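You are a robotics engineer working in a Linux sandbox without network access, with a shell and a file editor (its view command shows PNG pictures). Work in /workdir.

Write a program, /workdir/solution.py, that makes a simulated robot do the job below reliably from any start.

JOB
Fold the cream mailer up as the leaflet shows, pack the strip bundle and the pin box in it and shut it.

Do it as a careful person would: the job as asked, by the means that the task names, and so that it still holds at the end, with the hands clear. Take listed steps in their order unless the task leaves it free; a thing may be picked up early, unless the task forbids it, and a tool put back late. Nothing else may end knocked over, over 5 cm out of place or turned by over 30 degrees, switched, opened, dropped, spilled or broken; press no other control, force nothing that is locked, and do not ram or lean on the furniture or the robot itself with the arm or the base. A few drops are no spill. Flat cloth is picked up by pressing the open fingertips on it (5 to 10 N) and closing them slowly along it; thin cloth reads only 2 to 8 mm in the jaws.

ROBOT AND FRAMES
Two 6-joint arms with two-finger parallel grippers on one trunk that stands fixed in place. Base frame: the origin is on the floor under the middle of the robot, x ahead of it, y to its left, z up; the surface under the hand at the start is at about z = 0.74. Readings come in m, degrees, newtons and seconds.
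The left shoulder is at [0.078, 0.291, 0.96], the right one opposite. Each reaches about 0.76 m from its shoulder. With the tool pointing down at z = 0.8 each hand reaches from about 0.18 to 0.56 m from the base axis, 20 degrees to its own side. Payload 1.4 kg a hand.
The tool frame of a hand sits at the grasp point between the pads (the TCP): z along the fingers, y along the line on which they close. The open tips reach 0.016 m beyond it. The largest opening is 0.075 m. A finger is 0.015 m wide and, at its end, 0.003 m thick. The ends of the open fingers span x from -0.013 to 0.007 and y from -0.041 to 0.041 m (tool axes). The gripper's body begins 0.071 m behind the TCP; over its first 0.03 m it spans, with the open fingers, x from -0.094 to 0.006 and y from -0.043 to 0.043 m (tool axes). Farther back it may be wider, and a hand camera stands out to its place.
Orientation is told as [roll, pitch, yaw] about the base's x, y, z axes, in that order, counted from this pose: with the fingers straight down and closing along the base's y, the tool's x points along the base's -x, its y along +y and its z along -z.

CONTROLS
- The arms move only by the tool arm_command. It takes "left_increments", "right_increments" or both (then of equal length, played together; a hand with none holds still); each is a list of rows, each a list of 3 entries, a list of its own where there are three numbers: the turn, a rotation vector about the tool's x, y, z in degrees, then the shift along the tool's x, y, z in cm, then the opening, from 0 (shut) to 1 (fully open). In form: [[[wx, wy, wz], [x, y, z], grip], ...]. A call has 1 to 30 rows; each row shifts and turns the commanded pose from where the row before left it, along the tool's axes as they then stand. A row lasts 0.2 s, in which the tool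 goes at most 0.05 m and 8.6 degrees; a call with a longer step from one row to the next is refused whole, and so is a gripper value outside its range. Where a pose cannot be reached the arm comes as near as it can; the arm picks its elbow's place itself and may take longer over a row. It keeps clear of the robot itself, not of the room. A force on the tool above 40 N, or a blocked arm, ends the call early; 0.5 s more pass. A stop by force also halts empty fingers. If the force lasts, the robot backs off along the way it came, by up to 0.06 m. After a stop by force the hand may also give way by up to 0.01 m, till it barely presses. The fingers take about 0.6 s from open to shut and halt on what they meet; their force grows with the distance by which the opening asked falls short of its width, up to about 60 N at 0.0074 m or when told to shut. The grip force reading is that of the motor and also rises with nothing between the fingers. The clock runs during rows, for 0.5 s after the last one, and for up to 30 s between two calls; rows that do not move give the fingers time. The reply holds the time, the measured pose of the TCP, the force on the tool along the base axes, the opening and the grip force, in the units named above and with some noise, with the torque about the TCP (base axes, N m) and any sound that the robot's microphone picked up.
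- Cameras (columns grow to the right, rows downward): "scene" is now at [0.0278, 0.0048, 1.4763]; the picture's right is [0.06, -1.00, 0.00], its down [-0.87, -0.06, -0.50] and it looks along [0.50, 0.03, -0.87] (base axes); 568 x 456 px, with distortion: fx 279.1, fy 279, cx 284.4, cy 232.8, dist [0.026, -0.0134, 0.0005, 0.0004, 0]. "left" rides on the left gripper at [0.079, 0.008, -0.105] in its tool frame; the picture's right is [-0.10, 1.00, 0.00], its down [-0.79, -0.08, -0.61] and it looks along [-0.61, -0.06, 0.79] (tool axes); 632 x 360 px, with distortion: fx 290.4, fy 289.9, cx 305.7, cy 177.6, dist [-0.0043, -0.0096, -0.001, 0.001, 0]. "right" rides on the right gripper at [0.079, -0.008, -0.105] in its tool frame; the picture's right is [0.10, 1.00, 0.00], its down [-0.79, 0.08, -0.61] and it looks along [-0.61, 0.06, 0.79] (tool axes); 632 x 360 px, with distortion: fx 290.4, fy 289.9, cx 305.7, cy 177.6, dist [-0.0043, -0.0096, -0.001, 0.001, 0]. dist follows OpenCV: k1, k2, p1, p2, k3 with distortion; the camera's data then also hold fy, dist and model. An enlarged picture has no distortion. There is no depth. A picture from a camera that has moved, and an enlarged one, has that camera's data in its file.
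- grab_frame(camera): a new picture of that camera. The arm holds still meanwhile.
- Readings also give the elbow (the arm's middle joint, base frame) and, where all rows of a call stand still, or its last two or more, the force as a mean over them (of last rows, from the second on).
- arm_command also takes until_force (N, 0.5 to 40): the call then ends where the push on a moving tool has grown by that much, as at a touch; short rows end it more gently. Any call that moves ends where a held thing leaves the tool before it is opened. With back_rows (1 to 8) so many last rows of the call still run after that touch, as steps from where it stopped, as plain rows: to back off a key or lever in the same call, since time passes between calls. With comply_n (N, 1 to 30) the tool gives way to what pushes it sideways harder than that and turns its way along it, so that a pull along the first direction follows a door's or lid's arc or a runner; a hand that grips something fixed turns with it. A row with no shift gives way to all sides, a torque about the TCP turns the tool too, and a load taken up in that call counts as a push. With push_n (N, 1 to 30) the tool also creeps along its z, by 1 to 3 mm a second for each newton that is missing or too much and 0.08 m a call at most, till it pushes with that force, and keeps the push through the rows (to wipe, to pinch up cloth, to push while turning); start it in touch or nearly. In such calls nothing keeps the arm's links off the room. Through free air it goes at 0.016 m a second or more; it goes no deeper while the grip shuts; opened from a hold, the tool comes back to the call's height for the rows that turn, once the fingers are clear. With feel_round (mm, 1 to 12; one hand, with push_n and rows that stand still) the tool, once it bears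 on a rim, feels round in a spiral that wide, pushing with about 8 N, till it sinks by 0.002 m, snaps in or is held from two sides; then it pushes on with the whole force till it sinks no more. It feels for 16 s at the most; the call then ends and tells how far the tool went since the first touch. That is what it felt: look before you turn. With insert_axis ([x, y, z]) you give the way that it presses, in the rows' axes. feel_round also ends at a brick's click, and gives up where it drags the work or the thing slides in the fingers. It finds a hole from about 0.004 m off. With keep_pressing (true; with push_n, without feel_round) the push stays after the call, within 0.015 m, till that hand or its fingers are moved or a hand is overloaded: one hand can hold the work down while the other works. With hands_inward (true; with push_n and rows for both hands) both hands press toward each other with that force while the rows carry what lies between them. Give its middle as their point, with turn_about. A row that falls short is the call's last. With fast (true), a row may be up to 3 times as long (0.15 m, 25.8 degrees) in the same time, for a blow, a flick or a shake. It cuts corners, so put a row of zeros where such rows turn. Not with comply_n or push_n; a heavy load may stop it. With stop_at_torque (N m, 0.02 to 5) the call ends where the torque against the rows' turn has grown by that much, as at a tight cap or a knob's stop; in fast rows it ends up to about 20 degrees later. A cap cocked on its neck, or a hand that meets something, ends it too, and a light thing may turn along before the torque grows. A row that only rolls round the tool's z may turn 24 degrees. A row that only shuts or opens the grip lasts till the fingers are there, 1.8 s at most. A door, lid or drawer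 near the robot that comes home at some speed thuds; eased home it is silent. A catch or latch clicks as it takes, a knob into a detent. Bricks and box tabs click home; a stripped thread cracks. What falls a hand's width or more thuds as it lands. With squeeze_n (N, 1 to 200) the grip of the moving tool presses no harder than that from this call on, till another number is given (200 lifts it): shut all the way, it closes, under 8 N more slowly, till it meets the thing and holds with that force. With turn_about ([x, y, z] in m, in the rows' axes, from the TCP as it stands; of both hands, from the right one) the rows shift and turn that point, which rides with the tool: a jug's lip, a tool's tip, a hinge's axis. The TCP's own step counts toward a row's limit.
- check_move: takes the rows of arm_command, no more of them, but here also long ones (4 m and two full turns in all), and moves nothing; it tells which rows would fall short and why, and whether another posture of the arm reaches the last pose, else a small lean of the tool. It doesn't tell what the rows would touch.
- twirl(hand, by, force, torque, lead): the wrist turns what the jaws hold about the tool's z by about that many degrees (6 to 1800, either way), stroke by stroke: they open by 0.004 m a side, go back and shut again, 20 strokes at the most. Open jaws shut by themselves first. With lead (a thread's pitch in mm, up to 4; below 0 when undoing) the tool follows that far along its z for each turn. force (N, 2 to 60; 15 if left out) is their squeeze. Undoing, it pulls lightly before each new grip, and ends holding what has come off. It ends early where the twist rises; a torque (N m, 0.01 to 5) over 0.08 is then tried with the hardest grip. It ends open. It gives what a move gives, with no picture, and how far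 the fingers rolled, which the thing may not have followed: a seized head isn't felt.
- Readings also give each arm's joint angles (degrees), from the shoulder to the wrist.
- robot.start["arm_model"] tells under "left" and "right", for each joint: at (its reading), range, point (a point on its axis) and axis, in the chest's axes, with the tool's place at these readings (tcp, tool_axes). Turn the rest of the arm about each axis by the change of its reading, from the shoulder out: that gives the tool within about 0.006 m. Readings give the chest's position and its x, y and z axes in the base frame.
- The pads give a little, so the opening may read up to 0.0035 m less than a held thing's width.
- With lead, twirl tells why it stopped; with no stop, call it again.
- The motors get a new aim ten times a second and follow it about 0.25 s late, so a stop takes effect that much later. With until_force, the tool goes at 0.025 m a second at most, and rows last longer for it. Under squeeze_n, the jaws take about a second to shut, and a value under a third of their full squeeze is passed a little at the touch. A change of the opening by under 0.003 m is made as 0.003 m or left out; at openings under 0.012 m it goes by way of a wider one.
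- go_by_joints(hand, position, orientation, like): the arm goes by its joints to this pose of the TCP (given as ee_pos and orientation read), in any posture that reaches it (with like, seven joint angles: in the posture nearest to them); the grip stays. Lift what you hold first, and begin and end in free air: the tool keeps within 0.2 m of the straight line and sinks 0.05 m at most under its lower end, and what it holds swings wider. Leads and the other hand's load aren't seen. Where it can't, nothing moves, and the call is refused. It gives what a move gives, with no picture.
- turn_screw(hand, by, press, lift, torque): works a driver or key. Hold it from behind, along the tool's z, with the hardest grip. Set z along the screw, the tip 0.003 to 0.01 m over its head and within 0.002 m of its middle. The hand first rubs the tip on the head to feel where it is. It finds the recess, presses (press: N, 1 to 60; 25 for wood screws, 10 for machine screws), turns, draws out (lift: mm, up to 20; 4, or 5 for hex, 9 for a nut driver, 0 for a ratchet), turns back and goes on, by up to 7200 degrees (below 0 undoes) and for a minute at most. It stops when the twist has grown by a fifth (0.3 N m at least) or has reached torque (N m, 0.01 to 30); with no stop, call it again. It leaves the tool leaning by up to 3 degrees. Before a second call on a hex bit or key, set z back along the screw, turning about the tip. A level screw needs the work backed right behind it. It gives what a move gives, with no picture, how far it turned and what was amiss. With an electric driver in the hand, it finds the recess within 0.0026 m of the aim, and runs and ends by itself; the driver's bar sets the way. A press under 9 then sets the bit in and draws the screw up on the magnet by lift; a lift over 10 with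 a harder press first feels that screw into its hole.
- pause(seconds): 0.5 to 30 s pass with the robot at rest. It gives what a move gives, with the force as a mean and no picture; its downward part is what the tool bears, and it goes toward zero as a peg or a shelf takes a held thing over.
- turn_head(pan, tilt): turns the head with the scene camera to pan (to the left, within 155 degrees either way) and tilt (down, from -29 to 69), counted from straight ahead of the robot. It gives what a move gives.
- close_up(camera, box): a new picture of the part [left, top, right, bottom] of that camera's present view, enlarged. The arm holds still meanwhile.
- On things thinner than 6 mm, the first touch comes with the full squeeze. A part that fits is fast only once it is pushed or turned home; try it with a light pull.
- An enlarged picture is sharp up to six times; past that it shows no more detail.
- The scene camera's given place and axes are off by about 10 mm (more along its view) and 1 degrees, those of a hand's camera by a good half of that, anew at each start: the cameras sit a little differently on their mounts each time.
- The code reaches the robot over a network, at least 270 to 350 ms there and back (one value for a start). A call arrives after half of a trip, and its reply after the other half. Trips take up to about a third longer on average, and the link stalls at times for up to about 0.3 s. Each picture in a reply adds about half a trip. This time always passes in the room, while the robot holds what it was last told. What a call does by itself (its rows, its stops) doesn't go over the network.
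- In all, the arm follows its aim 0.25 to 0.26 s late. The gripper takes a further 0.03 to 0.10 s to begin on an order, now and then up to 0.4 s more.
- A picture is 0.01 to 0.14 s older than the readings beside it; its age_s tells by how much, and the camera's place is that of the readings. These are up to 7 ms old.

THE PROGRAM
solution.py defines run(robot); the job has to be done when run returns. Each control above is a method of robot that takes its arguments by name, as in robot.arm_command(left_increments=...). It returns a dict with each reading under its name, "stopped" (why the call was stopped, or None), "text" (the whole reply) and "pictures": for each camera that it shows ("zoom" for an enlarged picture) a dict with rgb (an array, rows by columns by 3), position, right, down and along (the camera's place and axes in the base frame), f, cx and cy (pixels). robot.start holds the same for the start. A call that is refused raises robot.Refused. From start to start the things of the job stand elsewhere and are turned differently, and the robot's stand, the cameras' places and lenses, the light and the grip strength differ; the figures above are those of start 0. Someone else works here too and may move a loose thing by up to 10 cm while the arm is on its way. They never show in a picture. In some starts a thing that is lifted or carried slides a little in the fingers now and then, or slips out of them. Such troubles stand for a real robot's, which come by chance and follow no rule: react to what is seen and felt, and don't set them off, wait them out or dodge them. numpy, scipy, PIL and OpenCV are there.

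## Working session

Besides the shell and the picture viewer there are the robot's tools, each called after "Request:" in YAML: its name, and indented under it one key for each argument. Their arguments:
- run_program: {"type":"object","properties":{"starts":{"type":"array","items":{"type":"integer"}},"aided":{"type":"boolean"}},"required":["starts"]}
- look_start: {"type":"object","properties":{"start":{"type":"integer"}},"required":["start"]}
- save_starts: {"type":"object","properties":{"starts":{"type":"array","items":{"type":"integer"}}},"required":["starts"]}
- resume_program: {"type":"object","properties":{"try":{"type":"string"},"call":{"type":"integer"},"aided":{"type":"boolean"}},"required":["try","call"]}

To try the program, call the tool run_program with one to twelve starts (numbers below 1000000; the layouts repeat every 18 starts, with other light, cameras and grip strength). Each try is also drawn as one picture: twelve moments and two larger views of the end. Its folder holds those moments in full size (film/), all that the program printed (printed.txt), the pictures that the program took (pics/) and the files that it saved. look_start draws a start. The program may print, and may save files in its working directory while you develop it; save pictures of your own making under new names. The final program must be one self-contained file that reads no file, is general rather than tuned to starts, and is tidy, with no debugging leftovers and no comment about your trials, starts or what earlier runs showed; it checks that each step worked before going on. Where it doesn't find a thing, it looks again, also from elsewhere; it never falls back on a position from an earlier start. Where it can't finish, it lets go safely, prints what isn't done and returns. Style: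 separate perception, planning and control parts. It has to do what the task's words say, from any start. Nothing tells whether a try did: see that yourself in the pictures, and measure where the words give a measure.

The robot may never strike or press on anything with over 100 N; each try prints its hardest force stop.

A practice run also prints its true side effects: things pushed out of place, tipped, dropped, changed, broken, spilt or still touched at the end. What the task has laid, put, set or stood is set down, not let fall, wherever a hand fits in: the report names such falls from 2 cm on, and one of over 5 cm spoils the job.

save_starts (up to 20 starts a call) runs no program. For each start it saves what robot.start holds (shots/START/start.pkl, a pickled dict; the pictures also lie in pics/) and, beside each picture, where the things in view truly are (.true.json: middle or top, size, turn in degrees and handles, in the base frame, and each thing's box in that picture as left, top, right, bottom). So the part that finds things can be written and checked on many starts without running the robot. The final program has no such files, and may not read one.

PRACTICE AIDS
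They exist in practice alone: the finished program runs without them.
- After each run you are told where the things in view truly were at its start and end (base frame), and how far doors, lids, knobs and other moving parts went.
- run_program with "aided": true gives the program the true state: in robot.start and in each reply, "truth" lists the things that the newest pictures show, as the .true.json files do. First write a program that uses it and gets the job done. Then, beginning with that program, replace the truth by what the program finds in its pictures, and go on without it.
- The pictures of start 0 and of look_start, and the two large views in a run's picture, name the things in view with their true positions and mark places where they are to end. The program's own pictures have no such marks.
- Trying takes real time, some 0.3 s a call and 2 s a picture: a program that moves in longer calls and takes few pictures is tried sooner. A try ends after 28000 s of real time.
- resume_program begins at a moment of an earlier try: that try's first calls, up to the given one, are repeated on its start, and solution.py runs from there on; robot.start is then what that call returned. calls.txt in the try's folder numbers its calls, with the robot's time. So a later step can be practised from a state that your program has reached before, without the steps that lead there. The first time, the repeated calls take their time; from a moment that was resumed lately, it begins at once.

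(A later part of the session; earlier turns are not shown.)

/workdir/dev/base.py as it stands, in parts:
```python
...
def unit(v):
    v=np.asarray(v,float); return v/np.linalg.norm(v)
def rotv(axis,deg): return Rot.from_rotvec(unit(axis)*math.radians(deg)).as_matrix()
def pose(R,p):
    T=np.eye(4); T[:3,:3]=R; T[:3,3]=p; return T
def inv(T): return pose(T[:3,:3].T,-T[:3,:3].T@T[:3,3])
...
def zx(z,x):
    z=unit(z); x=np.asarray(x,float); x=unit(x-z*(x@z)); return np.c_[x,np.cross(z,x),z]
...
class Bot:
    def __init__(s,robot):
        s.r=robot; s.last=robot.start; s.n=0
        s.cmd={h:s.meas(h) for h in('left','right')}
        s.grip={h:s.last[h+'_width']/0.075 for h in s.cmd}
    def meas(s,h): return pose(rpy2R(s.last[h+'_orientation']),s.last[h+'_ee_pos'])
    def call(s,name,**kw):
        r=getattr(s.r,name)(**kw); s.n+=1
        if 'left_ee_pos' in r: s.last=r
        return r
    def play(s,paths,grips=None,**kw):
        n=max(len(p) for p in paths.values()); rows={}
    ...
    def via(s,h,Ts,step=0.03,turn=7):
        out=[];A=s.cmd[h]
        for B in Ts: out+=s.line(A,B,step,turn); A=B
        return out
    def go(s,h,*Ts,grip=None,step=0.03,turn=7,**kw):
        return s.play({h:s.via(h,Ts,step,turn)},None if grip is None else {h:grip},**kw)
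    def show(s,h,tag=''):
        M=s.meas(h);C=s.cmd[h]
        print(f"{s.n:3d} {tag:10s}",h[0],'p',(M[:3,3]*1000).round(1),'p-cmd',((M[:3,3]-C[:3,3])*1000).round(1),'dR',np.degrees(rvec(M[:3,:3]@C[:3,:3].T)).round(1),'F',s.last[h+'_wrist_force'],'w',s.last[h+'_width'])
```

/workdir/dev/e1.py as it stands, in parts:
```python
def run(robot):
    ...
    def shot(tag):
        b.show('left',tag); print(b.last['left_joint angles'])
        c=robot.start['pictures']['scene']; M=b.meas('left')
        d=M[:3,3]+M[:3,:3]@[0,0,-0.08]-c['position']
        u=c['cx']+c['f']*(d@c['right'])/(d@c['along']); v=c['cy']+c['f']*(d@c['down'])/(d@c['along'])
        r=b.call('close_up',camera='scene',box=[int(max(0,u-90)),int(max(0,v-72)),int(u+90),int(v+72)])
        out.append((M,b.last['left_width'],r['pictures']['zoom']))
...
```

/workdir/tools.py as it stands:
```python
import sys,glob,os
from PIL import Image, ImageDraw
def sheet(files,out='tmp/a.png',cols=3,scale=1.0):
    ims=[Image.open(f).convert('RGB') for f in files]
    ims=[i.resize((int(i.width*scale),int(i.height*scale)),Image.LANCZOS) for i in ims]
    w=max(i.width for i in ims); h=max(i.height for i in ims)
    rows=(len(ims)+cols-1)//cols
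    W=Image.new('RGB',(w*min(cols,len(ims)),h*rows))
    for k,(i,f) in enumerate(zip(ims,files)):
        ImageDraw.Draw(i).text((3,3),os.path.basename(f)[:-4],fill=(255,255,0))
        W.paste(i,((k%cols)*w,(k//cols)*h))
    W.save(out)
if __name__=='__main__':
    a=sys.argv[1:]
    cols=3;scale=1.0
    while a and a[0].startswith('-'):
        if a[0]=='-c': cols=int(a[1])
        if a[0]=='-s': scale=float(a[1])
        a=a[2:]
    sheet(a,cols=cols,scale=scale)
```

View /workdir/tmp/a.png

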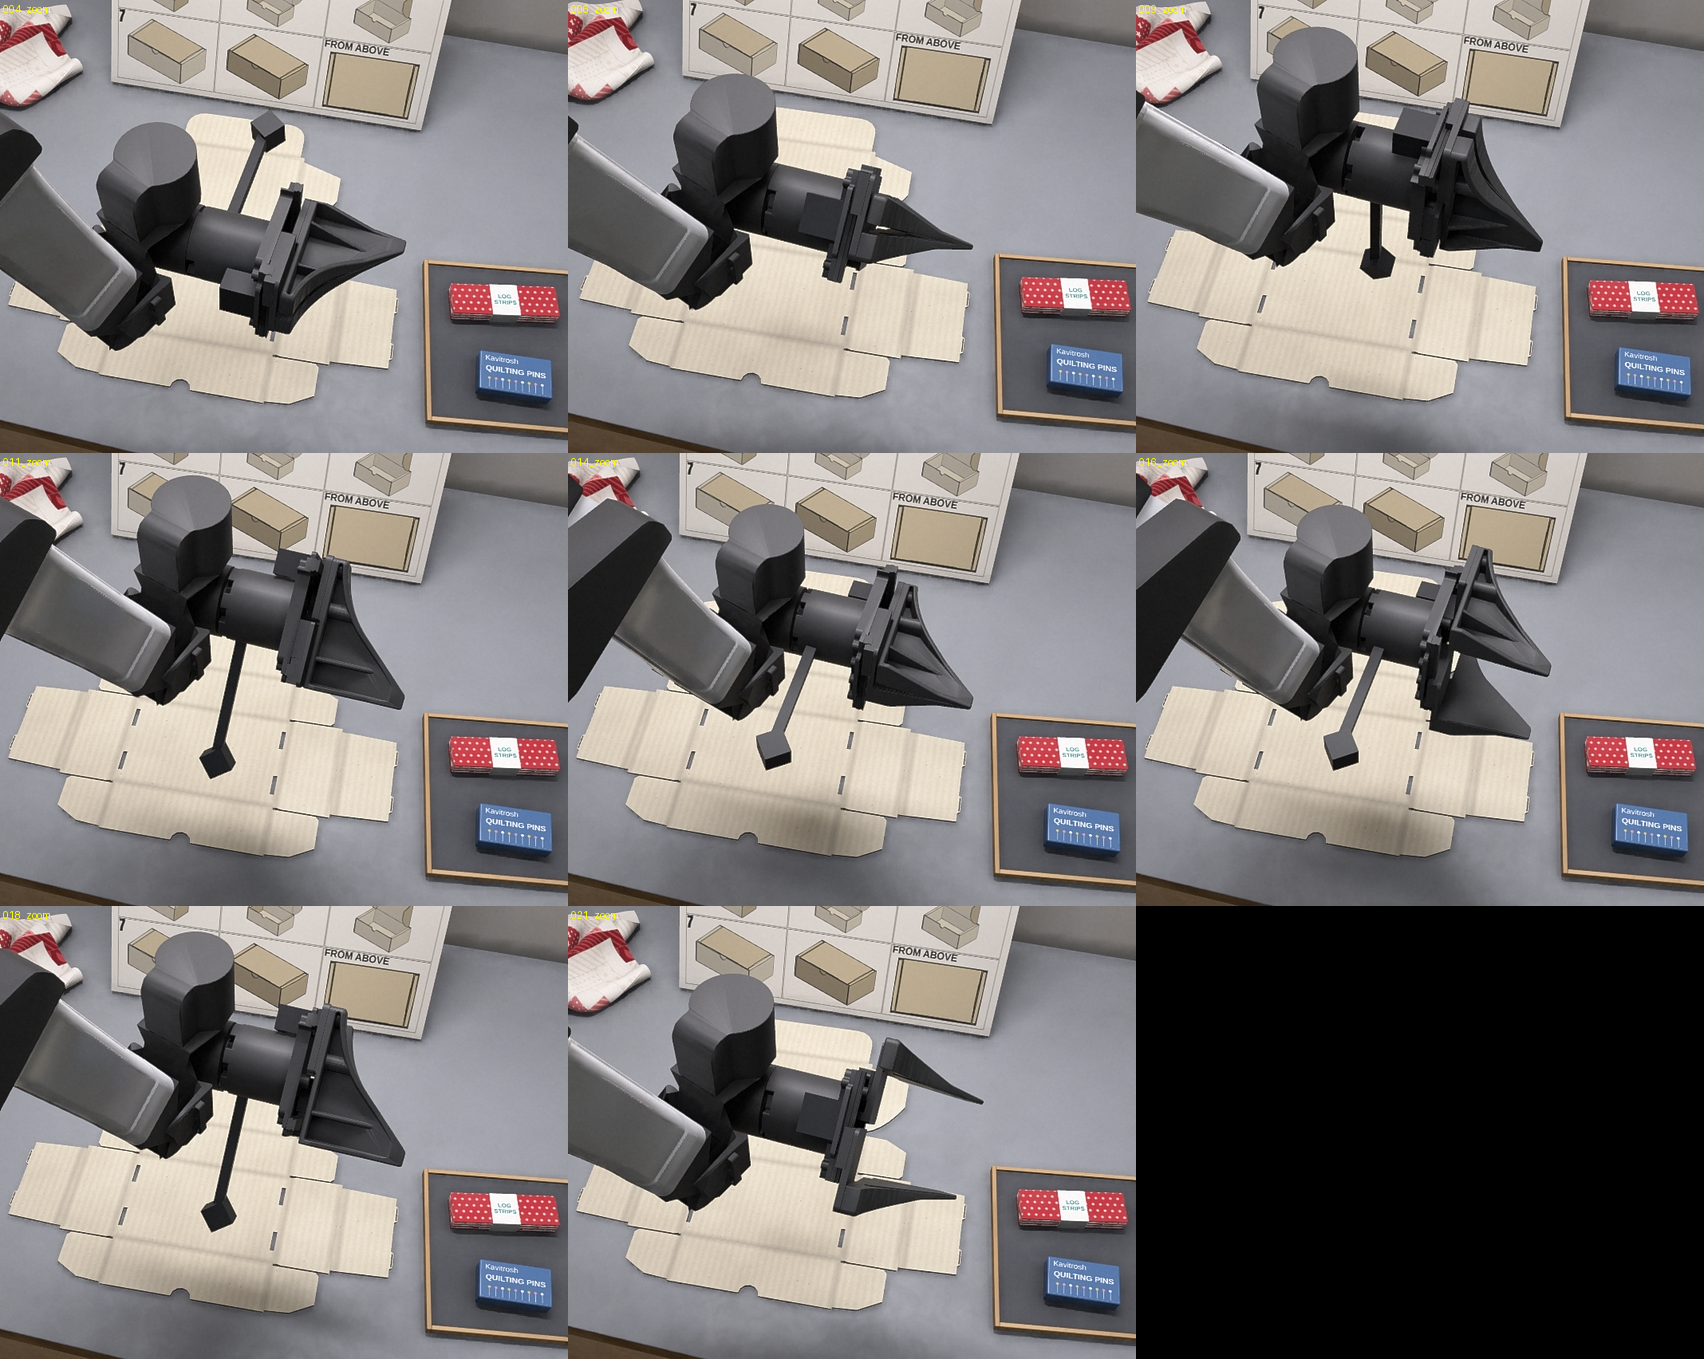

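```bash
cd /workdir && cat > tmp/g.py <<'EOF'
exec(open('/workdir/dev/base.py').read())
import cv2
o=pickle.load(open('runs/005_start7/grip.pkl','rb'))
def proj(c,P):
    d=P-c['position']; z=d@c['along']
    return np.stack([c['cx']+c['f']*(d@c['right'])/z,c['cy']+c['f']*(d@c['down'])/z],-1)
ims=[]
for k,ax,off in ((3,0,0.0),(1,1,0.0),(7,1,0.0)):
    M,w,c=o[k]; s=3
    zs=np.arange(-200*s,30*s)/s/1000; us=(np.arange(-110*s,110*s)/s/1000) if ax==0 else np.arange(-70*s,70*s)/s/1000
    Z,U=np.meshgrid(zs,us,indexing='ij'); P=np.zeros(Z.shape+(3,)); P[...,2]=Z; P[...,ax]=U
    if ax==1: P[...,0]=np.clip((Z-0.0)*0.9,-0.075,0)
    uv=proj(c,P@M[:3,:3].T+M[:3,3]).astype(np.float32)
    im=cv2.remap(c['rgb'],uv[...,0],uv[...,1],cv2.INTER_CUBIC); im=(255*(im/255.)**0.6).astype(np.uint8)
    for z in range(-200,30,20):
        y=int((z+200)*s); im[y,::3]=(0,255,0); cv2.putText(im,str(z),(0,y),0,0.4,(255,0,0))
    for u in range(-100,110,20):
        x=int((u/1000-us[0])*1000*s)
        if 0<=x<im.shape[1]: im[::3,x]=(0,255,0); cv2.putText(im,str(u),(x,im.shape[0]-3),0,0.4,(255,0,0))
    ims.append(im)
cv2.imwrite('tmp/a.png',np.hstack(ims)[...,::-1])
EOF
python3 tmp/g.py
```

```text
(no output)
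```

View /workdir/tmp/a.png

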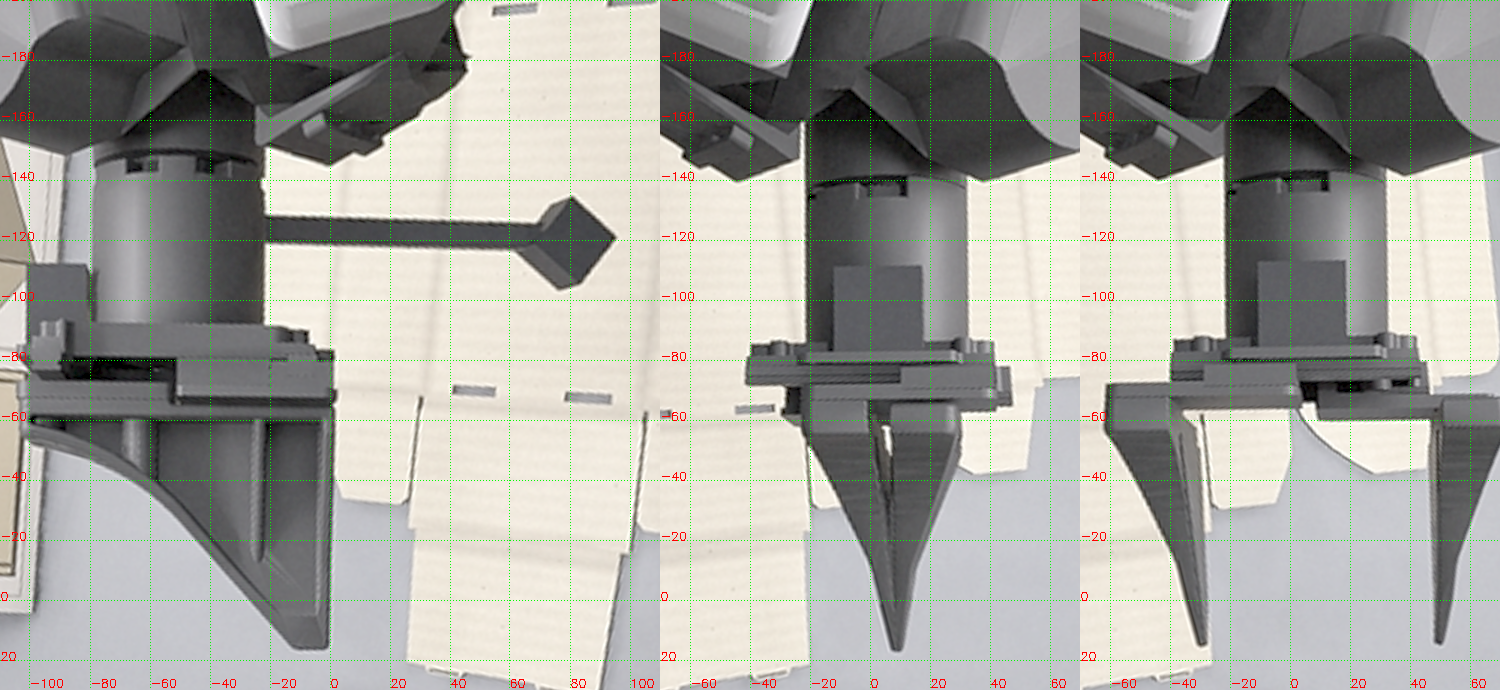

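```bash
cd /workdir
cat > tmp/r.py <<'EOF'
exec(open('/workdir/dev/base.py').read())
import cv2,json
c={k:np.array(v) for k,v in json.load(open('runs/003_start7/pics/006_zoom.json')).items()}
im=cv2.imread('runs/003_start7/pics/006_zoom.png')
def proj(c,P):
    d=P-c['position']; z=d@c['along']
    return np.stack([c['cx']+c['f']*(d@c['right'])/z,c['cy']+c['f']*(d@c['down'])/z],-1)
s=3
X,Y=np.meshgrid(np.arange(-245*s,245*s)/s/1000,np.arange(300*s,-140*s,-1)/s/1000)
R=rotv([0,0,1],-86.6); P=np.stack([X,Y,0*X],-1)@R.T+[0.429,0.177,0.743]
uv=proj(c,P).astype(np.float32)
o=cv2.remap(im,uv[...,0],uv[...,1],cv2.INTER_CUBIC)
cv2.imwrite('tmp/a.png',o)
EOF
python3 tmp/r.py
```

```text
(no output)
```

View /workdir/tmp/a.png

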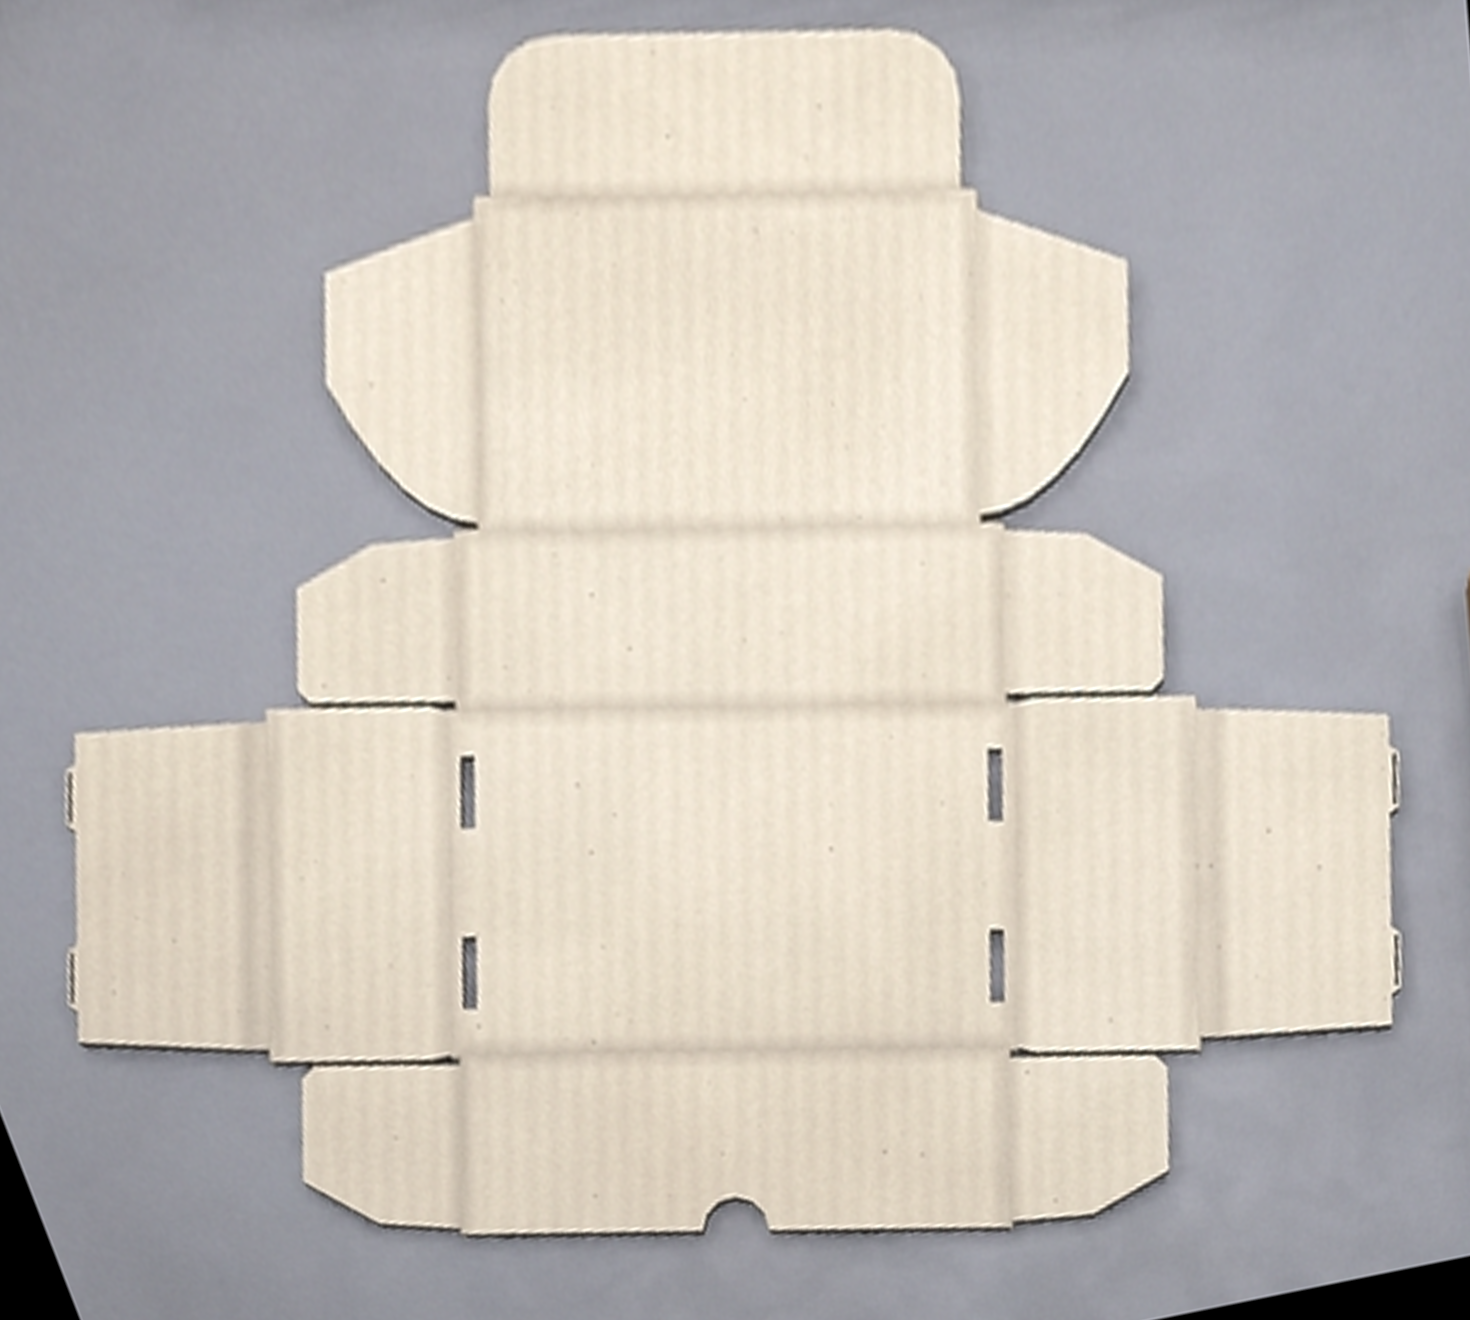

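```bash
cd /workdir && cat > tmp/top.py <<'EOF'
exec(open('/workdir/dev/base.py').read())
import cv2,json
def proj(c,P):
    d=P-c['position']; z=d@c['along']; x=(d@c['right'])/z; y=(d@c['down'])/z
    r2=x*x+y*y; k=1+c['dist'][0]*r2+c['dist'][1]*r2*r2
    return np.stack([c['cx']+c['f']*x*k,c['cy']+c['fy']*y*k],-1)
ims=[]
for s in range(18):
    d=pickle.load(open(f'shots/{s}/start.pkl','rb')); c=d['pictures']['scene']
    m=0.003
    Y,X=np.meshgrid(np.arange(0.7,-0.4,-m),np.arange(0.95,0.0,-m))
    uv=proj(c,np.stack([X,Y,0*X+0.742],-1)).astype(np.float32)
    o=cv2.remap(c['rgb'],uv[...,0],uv[...,1],cv2.INTER_LINEAR)
    for y in (0.3,-0.3):
        cv2.circle(o,(int((0.7-y)/m),int((0.95-0.06)/m)),int(0.5/m),(0,255,0),1)
    for x in (0.2,0.4,0.6,0.8): o[int((0.95-x)/m),::4]=(255,0,0)
    for y in (-0.2,0,0.2,0.4): o[::4,int((0.7-y)/m)]=(255,0,0)
    cv2.putText(o,str(s),(5,20),0,0.7,(255,255,0),2)
    ims.append(o)
ims+=[0*o]*2
cv2.imwrite('tmp/a.png',np.vstack([np.hstack(ims[i:i+5]) for i in range(0,20,5)])[...,::-1])
EOF
python3 tmp/top.py
```

```text
(no output)
```

View /workdir/tmp/a.png

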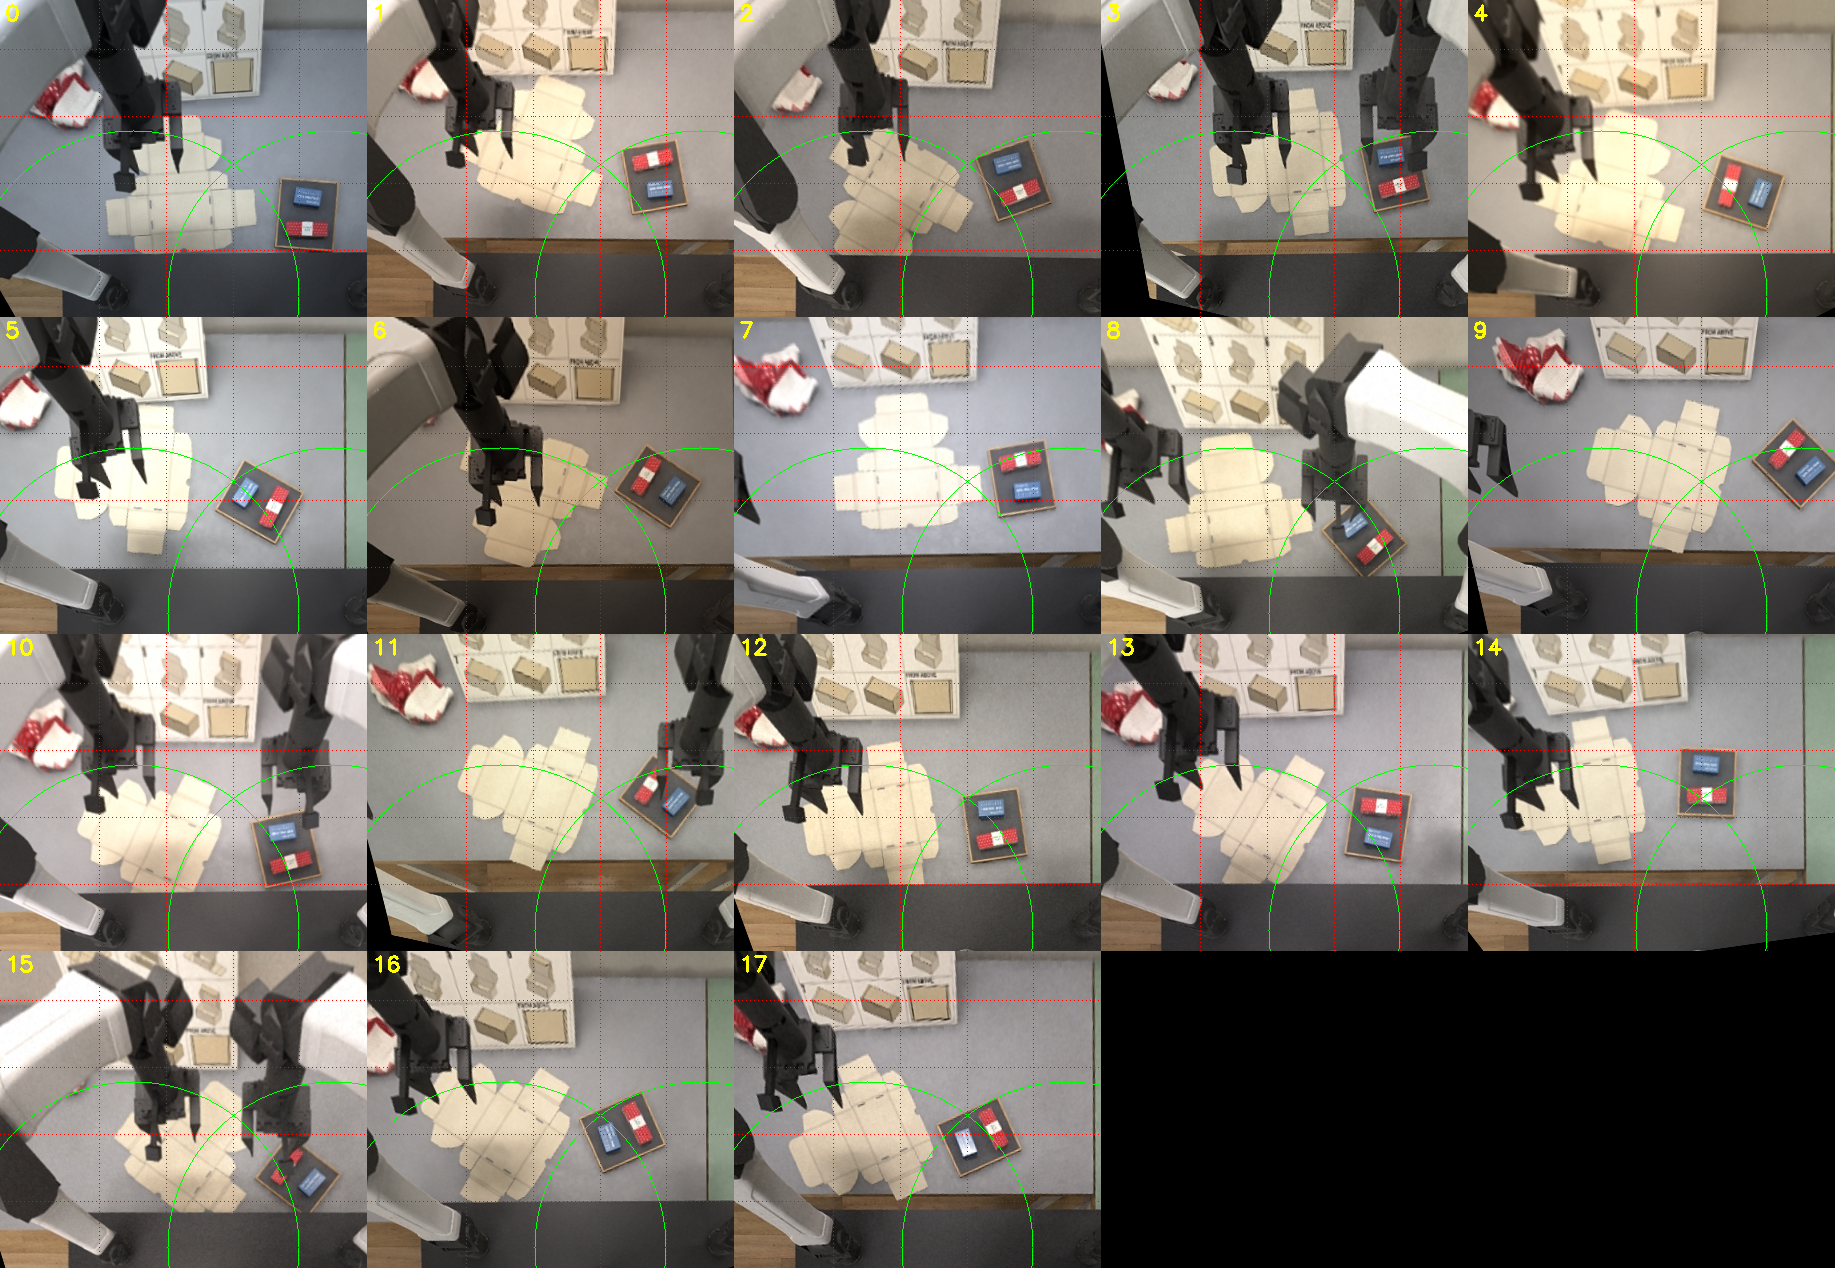

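```bash
cd /workdir && cat >> dev/base.py <<'EOF'
def tool_at(R,p,tip=(0,0,0.016)): return pose(R,np.asarray(p)-R@np.asarray(tip,float))
def shifted(T,d): return pose(T[:3,:3],T[:3,3]+np.asarray(d,float))
def truth(b): return {t['name'].replace('cream mailer ',''):t for t in b.tr}
def ang(b,*names):
    t=truth(b); m=t.get('cream mailer')
    return ' '.join(f"{n}={t[n]['now']}" for n in (names or t) if n in t and 'now' in t[n] and (names or abs(t[n]['now'])>0.5))+(f" | {m['centre']} {m['yaw']} t{m['tilt']}" if m else '')
def zoom(b,p,half=60,cam='scene'):
    c=b.scene; d=np.asarray(p)-c['position']
    u=c['cx']+c['f']*(d@c['right'])/(d@c['along']); v=c['cy']+c['f']*(d@c['down'])/(d@c['along'])
    return b.call('close_up',camera='scene',box=[int(max(0,u-half)),int(max(0,v-half*0.8)),int(u+half),int(v+half*0.8)])
EOF
python3 - <<'EOF'
import re
s=open('/workdir/dev/base.py').read()
s=s.replace("        if 'left_ee_pos' in r: s.last=r\n","        if 'left_ee_pos' in r: s.last=r\n        if 'truth' in r: s.tr=r['truth']\n")
s=s.replace("s.last=robot.start; s.n=0","s.last=robot.start; s.n=0; s.tr=robot.start.get('truth',[]); s.scene=robot.start.get('pictures',{}).get('scene')")
open('/workdir/dev/base.py','w').write(s)
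EOF
cat > dev/e2.py <<'EOF'
def run(robot):
    b=Bot(robot)
    B=pose(rotv([0,0,1],-86.6),[0.429,0.177,0.7415]); ex,ey,ez=B[:3,:3].T
    def P(x,y,z): return B[:3,3]+B[:3,:3]@np.array([x,y,z])/1000
    zoom(b,P(0,30,0),80)
    rad=unit(np.r_[(P(110,0,0)-[0.06,-0.3,0])[:2],0])
    Rr=zx(rad*math.sin(0.4)-ez*math.cos(0.4),-rad)
    th=math.radians(45); z=ey*math.sin(th)-ez*math.cos(th)
    Rl=zx(z,-ex)   # camera to the left
    tip=np.array([0,0.039*np.sign(-Rl[2,1]),0.016]); print(tip,Rl)
    b.play({'right':b.via('right',[tool_at(Rr,P(110,0,150)),tool_at(Rr,P(110,0,25))]),'left':b.via('left',[tool_at(Rl,P(-40,-140,120),tip),tool_at(Rl,P(-40,-140,25),tip)])},{'right':0,'left':1})
    b.show('right');b.show('left')
    for i in range(14):
        b.play({'right':[shifted(b.cmd['right'],[0,0,-0.003])]}); b.show('right','down')
        if b.meas('right')[2,3]-b.cmd['right'][2,3]>0.012: break
    for i in range(14):
        b.play({'left':[shifted(b.cmd['left'],[0,0,-0.003])]}); b.show('left','down')
        if b.meas('left')[2,3]-b.cmd['left'][2,3]>0.007: break
    b.call('grab_frame',camera='left'); zoom(b,P(0,0,0),80)
    for i in range(9):
        b.play({'left':[shifted(b.cmd['left'],ey*0.004)]}); b.show('left','in'); print(ang(b))
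    b.call('grab_frame',camera='left'); zoom(b,P(0,0,0),80)
    T0=b.cmd['left']; p0=inv(B)@T0@np.r_[tip,1]; print(p0)
    for a in range(6,100,6):
        r=-p0[1]*1000-56.5
        q=P(-40,-56.5-r*math.cos(math.radians(a)),p0[2]*1000+r*math.sin(math.radians(a)))
        b.play({'left':[tool_at(Rl,q,tip)]}); b.show('left',f'arc{a}'); print(ang(b))
        if a in (24,60): b.call('grab_frame',camera='left'); zoom(b,P(0,0,0),80)
    zoom(b,P(0,0,0),80)
    b.go('left',shifted(b.cmd['left'],-ey*0.08+ez*0.02)); print(ang(b))
    b.call('pause',seconds=5); print(ang(b)); zoom(b,P(0,0,0),80)
EOF
cat dev/base.py dev/e2.py > solution.py
```

```text
(no output)
```

Request:
run_program:
  starts: [7]
  aided: true

```text
start 7: the program ran to its end; ended at 70 s after 61 calls; force stops 2, the hardest at 46 N; side effects: none; picture: runs/006_start7/film.png
truly, at the start (base frame, m): cream mailer middle [0.429, 0.177, 0.741], turned -87.0 degrees; strip bundle middle [0.494, -0.152, 0.756], turned -78.0 degrees; cream mailer inside top [0.433, 0.177, 0.743], turned -87.0 degrees; pin box middle [0.405, -0.17, 0.756], turned -85.0 degrees; cream mailer left inner wall middle [0.419, 0.365, 0.741], turned to 0.0 degrees (shut 90.0, open 0.0); cream mailer left front ear middle [0.338, 0.287, 0.741], turned to -0.0 degrees (shut 90.0, open 0.0); cream mailer left wall top middle [0.42, 0.332, 0.741], turned to 0.0 degrees (shut 90.0, open 0.0); cream mailer left outer wall middle [0.422, 0.3, 0.741], turned to -0.0 degrees (shut 90.0, open 0.0); cream mailer left back ear middle [0.507, 0.296, 0.741], turned to 0.0 degrees (shut 90.0, open 0.0); cream mailer front wall middle [0.343, 0.172, 0.741], turned to 0.0 degrees (shut 90.0, open 0.0); black order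 tray middle [0.449, -0.159, 0.745], turned -81.0 degrees
truly, at the end (base frame, m): cream mailer middle [0.429, 0.177, 0.741], turned -87.0 degrees; strip bundle middle [0.494, -0.152, 0.756], turned -78.0 degrees; cream mailer inside top [0.433, 0.177, 0.743], turned -87.0 degrees; pin box middle [0.405, -0.17, 0.756], turned -85.0 degrees; cream mailer right outer wall middle [0.436, 0.054, 0.742], turned to 0.0 degrees (shut 90.0, open 0.0); cream mailer right wall top middle [0.438, 0.021, 0.742], turned to 0.0 degrees (shut 90.0, open 0.0); cream mailer right inner wall middle [0.44, -0.011, 0.742], turned to -0.0 degrees (shut 90.0, open 0.0); cream mailer right back ear middle [0.521, 0.067, 0.742], turned to 0.0 degrees (shut 90.0, open 0.0); cream mailer right front ear middle [0.351, 0.057, 0.742], turned to 0.0 degrees (shut 90.0, open 0.0); cream mailer front wall middle [0.344, 0.172, 0.742], turned to 0.0 degrees (shut 90.0, open 0.0); cream mailer back wall middle [0.515, 0.182, 0.741], turned to -0.0 degrees (shut 90.0, open 0.0); cream mailer left front ear middle [0.338, 0.287, 0.742], turned to 0.0 degrees (shut 90.0, open 0.0); cream mailer right lid wing middle [0.606, 0.083, 0.741], turned to 0.0 degrees (shut 90.0, open 0.0); cream mailer left outer wall middle [0.422, 0.3, 0.741], turned to 0.0 degrees (shut 90.0, open 0.0); cream mailer left wall top middle [0.42, 0.333, 0.742], turned to -0.0 degrees (shut 90.0, open 0.0); cream mailer lid middle [0.6, 0.187, 0.741], turned to -0.0 degrees (shut 90.0, open 0.0)
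truly, parts that move: cream mailer left inner wall turns from 90 (shut) to 0 (open) degrees: 0 at the start, 0 to 0 on the way, 0 at the end; cream mailer left front ear turns from 90 (shut) to 0 (open) degrees: -0 at the start, -0 to -0 on the way, 0 at the end; cream mailer left wall top turns from 90 (shut) to 0 (open) degrees: 0 at the start, 0 to 0 on the way, -0 at the end; cream mailer left outer wall turns from 90 (shut) to 0 (open) degrees: -0 at the start, -0 to -0 on the way, 0 at the end; cream mailer left back ear turns from 90 (shut) to 0 (open) degrees: 0 at the start, 0 to 0 on the way, 0 at the end; cream mailer front wall turns from 90 (shut) to 0 (open) degrees: 0 at the start, 0 to 0 on the way, 0 at the end; cream mailer right outer wall turns from 90 (shut) to 0 (open) degrees: -0 at the start, -0 to -0 on the way, 0 at the end; cream mailer right wall top turns from 90 (shut) to 0 (open) degrees: 0 at the start, 0 to 0 on the way, 0 at the end
4.8 205.7 777.6] p-cmd [-7.3 -0.6 -0.5] dR [ 0.3  0.3 -0.7] F [-15.5, -2.7, 15.0] w 0.075
 | [0.429, 0.177, 0.741] -87.0 t0
[-0.0395 -0.1311 -0.0022  1.    ]
 38 arc6       l p [311.8 211.7 782.3] p-cmd [-0.6  1.6 -3.7] dR [ 0.4  0.3 -0.1] F [0.8, 1.1, -3.6] w 0.075
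 | [0.429, 0.177, 0.741] -87.0 t0
 39 arc12      l p [312.7 212.3 790.3] p-cmd [-0.9  2.1 -3.4] dR [0.3 0.1 0.2] F [-0.5, -0.5, -3.1] w 0.075
 | [0.429, 0.177, 0.741] -87.0 t0
 40 arc18      l p [313.9 212.5 797.9] p-cmd [-1.7  2.2 -3.3] dR [0.3 0.1 0.3] F [-0.2, 0.1, -2.6] w 0.075
 | [0.429, 0.177, 0.741] -87.0 t0
 41 arc24      l p [316.6 214.1 805. ] p-cmd [-1.8  3.6 -3.5] dR [0.1 0.1 0.6] F [-0.1, 1.9, -6.7] w 0.075
 | [0.429, 0.177, 0.741] -87.0 t0
 44 arc30      l p [320.7 213.6 811.8] p-cmd [-1.3  2.9 -3.7] dR [-0.  -0.   0.6] F [-0.1, 0.3, -4.0] w 0.075
 | [0.429, 0.177, 0.741] -87.0 t0
 45 arc36      l p [325.1 214.6 817.9] p-cmd [-1.1  3.6 -4.1] dR [0.1 0.1 0.7] F [-0.6, -0.2, -3.5] w 0.075
 | [0.429, 0.177, 0.741] -87.0 t0
 46 arc42      l p [329.9 214.8 824.3] p-cmd [-1.2  3.5 -3.8] dR [0.1 0.2 0.6] F [-0.5, 0.6, -4.2] w 0.075
 | [0.429, 0.177, 0.741] -87.0 t0
 47 arc48      l p [335.2 215.9 829.5] p-cmd [-1.4  4.3 -4.1] dR [0.1 0.1 0.7] F [-1.5, 0.3, -3.4] w 0.075
 | [0.429, 0.177, 0.741] -87.0 t0
 48 arc54      l p [341.1 215.5 834.5] p-cmd [-1.6  3.6 -4. ] dR [0.1 0.2 0.7] F [-1.6, 0.4, -3.7] w 0.075
 | [0.429, 0.177, 0.741] -87.0 t0
 49 arc60      l p [347.9 216.6 838.4] p-cmd [-1.3  4.3 -4.4] dR [0.1 0.2 0.6] F [-1.7, -1.0, -2.4] w 0.075
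 | [0.429, 0.177, 0.741] -87.0 t0
 52 arc66      l p [354.  216.1 842.3] p-cmd [-2.2  3.4 -4. ] dR [0.1 0.2 0.7] F [-0.9, -0.2, -1.8] w 0.075
 | [0.429, 0.177, 0.741] -87.0 t0
 53 arc72      l p [361.8 216.3 846.7] p-cmd [-1.6  3.1 -2.4] dR [-0.1 -0.   0.7] F [-0.8, 0.3, -2.6] w 0.075
 | [0.429, 0.177, 0.741] -87.0 t0
 54 arc78      l p [371.  216.2 852. ] p-cmd [0.  2.6 0.8] dR [-0.5 -0.5  0.7] F [-3.8, 1.9, 0.7] w 0.075
 | [0.429, 0.177, 0.741] -87.0 t0
 55 arc84      l p [378.6 217.6 853.1] p-cmd [-0.1  3.5  0.7] dR [-0.4 -0.4  0.7] F [-2.8, 1.1, -0.1] w 0.075
 | [0.429, 0.177, 0.741] -87.0 t0
 56 arc90      l p [385.8 217.9 853.4] p-cmd [-0.7  3.4  0.6] dR [-0.3 -0.3  0.6] F [-5.0, 2.3, 1.2] w 0.075
 | [0.429, 0.177, 0.741] -87.0 t0
 57 arc96      l p [391.5 219.9 850.7] p-cmd [-2.7  4.9 -1.7] dR [-0.   0.2  0.7] F [-2.6, 2.0, 1.0] w 0.075
 | [0.429, 0.177, 0.741] -87.0 t0
 | [0.429, 0.177, 0.741] -87.0 t0
 | [0.429, 0.177, 0.741] -87.0 t0
```

```bash
cd /workdir; head -n 48 runs/006*/printed.txt; python3 tools.py -c 3 -s 0.9 $(ls runs/006*/pics/*.png | tail -n +5)
```

```text
[ 0.    -0.039  0.016] [[-0.0593  0.7059  0.7059]
 [ 0.9982  0.0419  0.0419]
 [ 0.      0.7071 -0.7071]]
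  2            r p [432.3  62.1 792.1] p-cmd [ 1.2 -0.7 10.9] dR [ 0.8 -0.3 -0.3] F [0.3, -0.1, 1.6] w 0.0
  2            l p [304.1 206.8 807.6] p-cmd [ 1.  -2.8  2.2] dR [-0.5  0.2  0.3] F [-1.8, -0.1, 2.7] w 0.075
  3 down       r p [431.3  61.7 787. ] p-cmd [ 0.2 -1.1  8.8] dR [ 0.5 -0.  -0.2] F [-0.4, -0.8, 1.6] w 0.0
  4 down       r p [431.2  61.4 782.7] p-cmd [ 0.1 -1.4  7.5] dR [ 0.4  0.1 -0.2] F [-2.9, -3.5, 1.4] w 0.0
  5 down       r p [431.2  61.7 779.9] p-cmd [ 0.1 -1.1  7.7] dR [ 0.4  0.1 -0.2] F [-0.4, -0.5, 0.8] w 0.0
  6 down       r p [431.1  61.6 776.5] p-cmd [ 0.  -1.2  7.3] dR [ 0.3  0.2 -0.2] F [-0.9, -0.9, 1.9] w 0.0
  7 down       r p [432.3  63.3 775.3] p-cmd [1.2 0.5 9.1] dR [ 0.6 -0.1 -0.1] F [-1.5, -2.8, 1.8] w 0.0
  8 down       r p [432.9  63.4 771.8] p-cmd [1.8 0.6 8.6] dR [ 0.6 -0.1 -0.1] F [-2.8, -2.7, 2.0] w 0.0
  9 down       r p [432.6  63.3 768.4] p-cmd [1.5 0.5 8.2] dR [ 0.5 -0.  -0.2] F [3.0, 3.1, 0.7] w 0.0
 10 down       r p [433.7  64.5 766.8] p-cmd [2.6 1.7 9.6] dR [ 0.7 -0.2 -0.1] F [0.5, -0.6, 1.1] w 0.0
 11 down       r p [433.8  64.4 765.6] p-cmd [ 2.7  1.6 11.4] dR [ 0.7 -0.2 -0.1] F [-0.6, -0.2, 2.8] w 0.0
 12 down       r p [433.5  64.8 765.3] p-cmd [ 2.4  2.  14.1] dR [ 0.7 -0.2 -0.1] F [0.0, -0.8, 3.7] w 0.0
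 13 down       l p [304.  207.3 804.2] p-cmd [ 0.9 -2.3  1.8] dR [-0.3  0.3  0.3] F [-0.2, -0.3, 2.9] w 0.075
 14 down       l p [304.7 207.3 801.7] p-cmd [ 1.6 -2.3  2.3] dR [-0.4  0.1  0.3] F [-1.0, -0.2, 4.7] w 0.075
 15 down       l p [304.7 207.  798.2] p-cmd [ 1.6 -2.6  1.8] dR [-0.4  0.1  0.3] F [-0.4, -0.9, 3.5] w 0.075
 16 down       l p [303.9 208.1 795. ] p-cmd [ 0.8 -1.5  1.6] dR [-0.2  0.2  0.2] F [-1.4, 0.1, 4.0] w 0.075
 17 down       l p [303.4 207.6 792. ] p-cmd [ 0.3 -2.   1.6] dR [-0.1  0.3  0.1] F [0.5, -0.9, 3.1] w 0.075
 18 down       l p [303.6 208.3 788.8] p-cmd [ 0.5 -1.3  1.4] dR [-0.2  0.2  0.2] F [-0.4, -1.7, 3.8] w 0.075
 19 down       l p [304.3 207.9 786.4] p-cmd [ 1.2 -1.7  2. ] dR [-0.2  0.2  0.2] F [-1.4, -1.4, 5.0] w 0.075
 20 down       l p [304.2 208.3 782.8] p-cmd [ 1.1 -1.3  1.4] dR [-0.2  0.1  0.2] F [-0.8, -1.5, 3.4] w 0.075
 21 down       l p [303.8 208.5 779.5] p-cmd [ 0.7 -1.1  1.1] dR [-0.1  0.2  0.2] F [-0.4, -0.6, 2.2] w 0.075
 22 down       l p [303.1 208.6 777.5] p-cmd [-0.  -1.   2.1] dR [-0.   0.3  0.1] F [-3.0, 0.8, 8.2] w 0.075
 23 down       l p [302.8 209.  777.3] p-cmd [-0.3 -0.6  4.9] dR [ 0.2 -0.4  0.1] F [-6.8, -1.6, 14.5] w 0.0747
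 24 down       l p [302.3 209.  777.3] p-cmd [-0.8 -0.6  7.9] dR [ 0.5 -1.  -0.1] F [-12.4, -3.2, 20.2] w 0.0747
 27 in         l p [302.6 208.8 777.4] p-cmd [-4.5 -1.   8. ] dR [ 0.8 -1.  -0.5] F [-14.9, -4.0, 19.4] w 0.0747
 | [0.429, 0.177, 0.741] -87.0 t0
 28 in         l p [303.4 208.3 776.9] p-cmd [-7.7 -1.8  7.5] dR [ 1.3 -0.7 -1.2] F [-21.2, -3.7, 23.7] w 0.0747
 | [0.429, 0.177, 0.741] -87.0 t0
STOP stopped in row 1 (left hand): the force on the tool passed its limit at 42 N (the readings are from after the stop); the commanded pose is now the measured one
 29 in         l p [302.9 207.1 778.3] p-cmd [0. 0. 0.] dR [0. 0. 0.] F [-0.4, -1.7, 0.8] w 0.075
 | [0.429, 0.177, 0.741] -87.0 t0
 30 in         l p [303.5 207.6 777.8] p-cmd [-3.4  0.3 -0.5] dR [ 0.2  0.2 -0.5] F [-9.1, -2.2, 7.8] w 0.075
 | [0.429, 0.177, 0.742] -87.0 t0
 31 in         l p [304.  207.7 777.4] p-cmd [-6.9  0.1 -0.9] dR [ 0.5  0.4 -1. ] F [-16.0, -5.4, 15.2] w 0.0747
 | [0.429, 0.177, 0.742] -87.0 t0
 32 in         l p [304.7 207.2 777.3] p-cmd [-10.2  -0.6  -1. ] dR [ 0.9  0.7 -1.6] F [-21.6, -4.9, 19.9] w 0.0747
 | [0.429, 0.177, 0.742] -87.0 t0
STOP stopped in row 1 (left hand): the force on the tool passed its limit at 46 N (the readings are from after the stop); the commanded pose is now the measured one
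 33 in         l p [304.1 205.8 778.1] p-cmd [0. 0. 0.] dR [0. 0. 0.] F [-0.3, -1.5, 1.7] w 0.075
 | [0.429, 0.177, 0.741] -87.0 t0
 34 in         l p [304.6 206.  777.9] p-cmd [-3.5 -0.  -0.2] dR [ 0.1  0.1 -0.3] F [-9.7, -3.0, 8.1] w 0.075
 | [0.429, 0.177, 0.741] -87.0 t0
 35 in         l p [304.8 205.7 777.6] p-cmd [-7.3 -0.6 -0.5] dR [ 0.3  0.3 -0.7] F [-15.5, -2.7, 15.0] w 0.075
 | [0.429, 0.177, 0.741] -87.0 t0
[-0.0395 -0.1311 -0.0022  1.    ]
```

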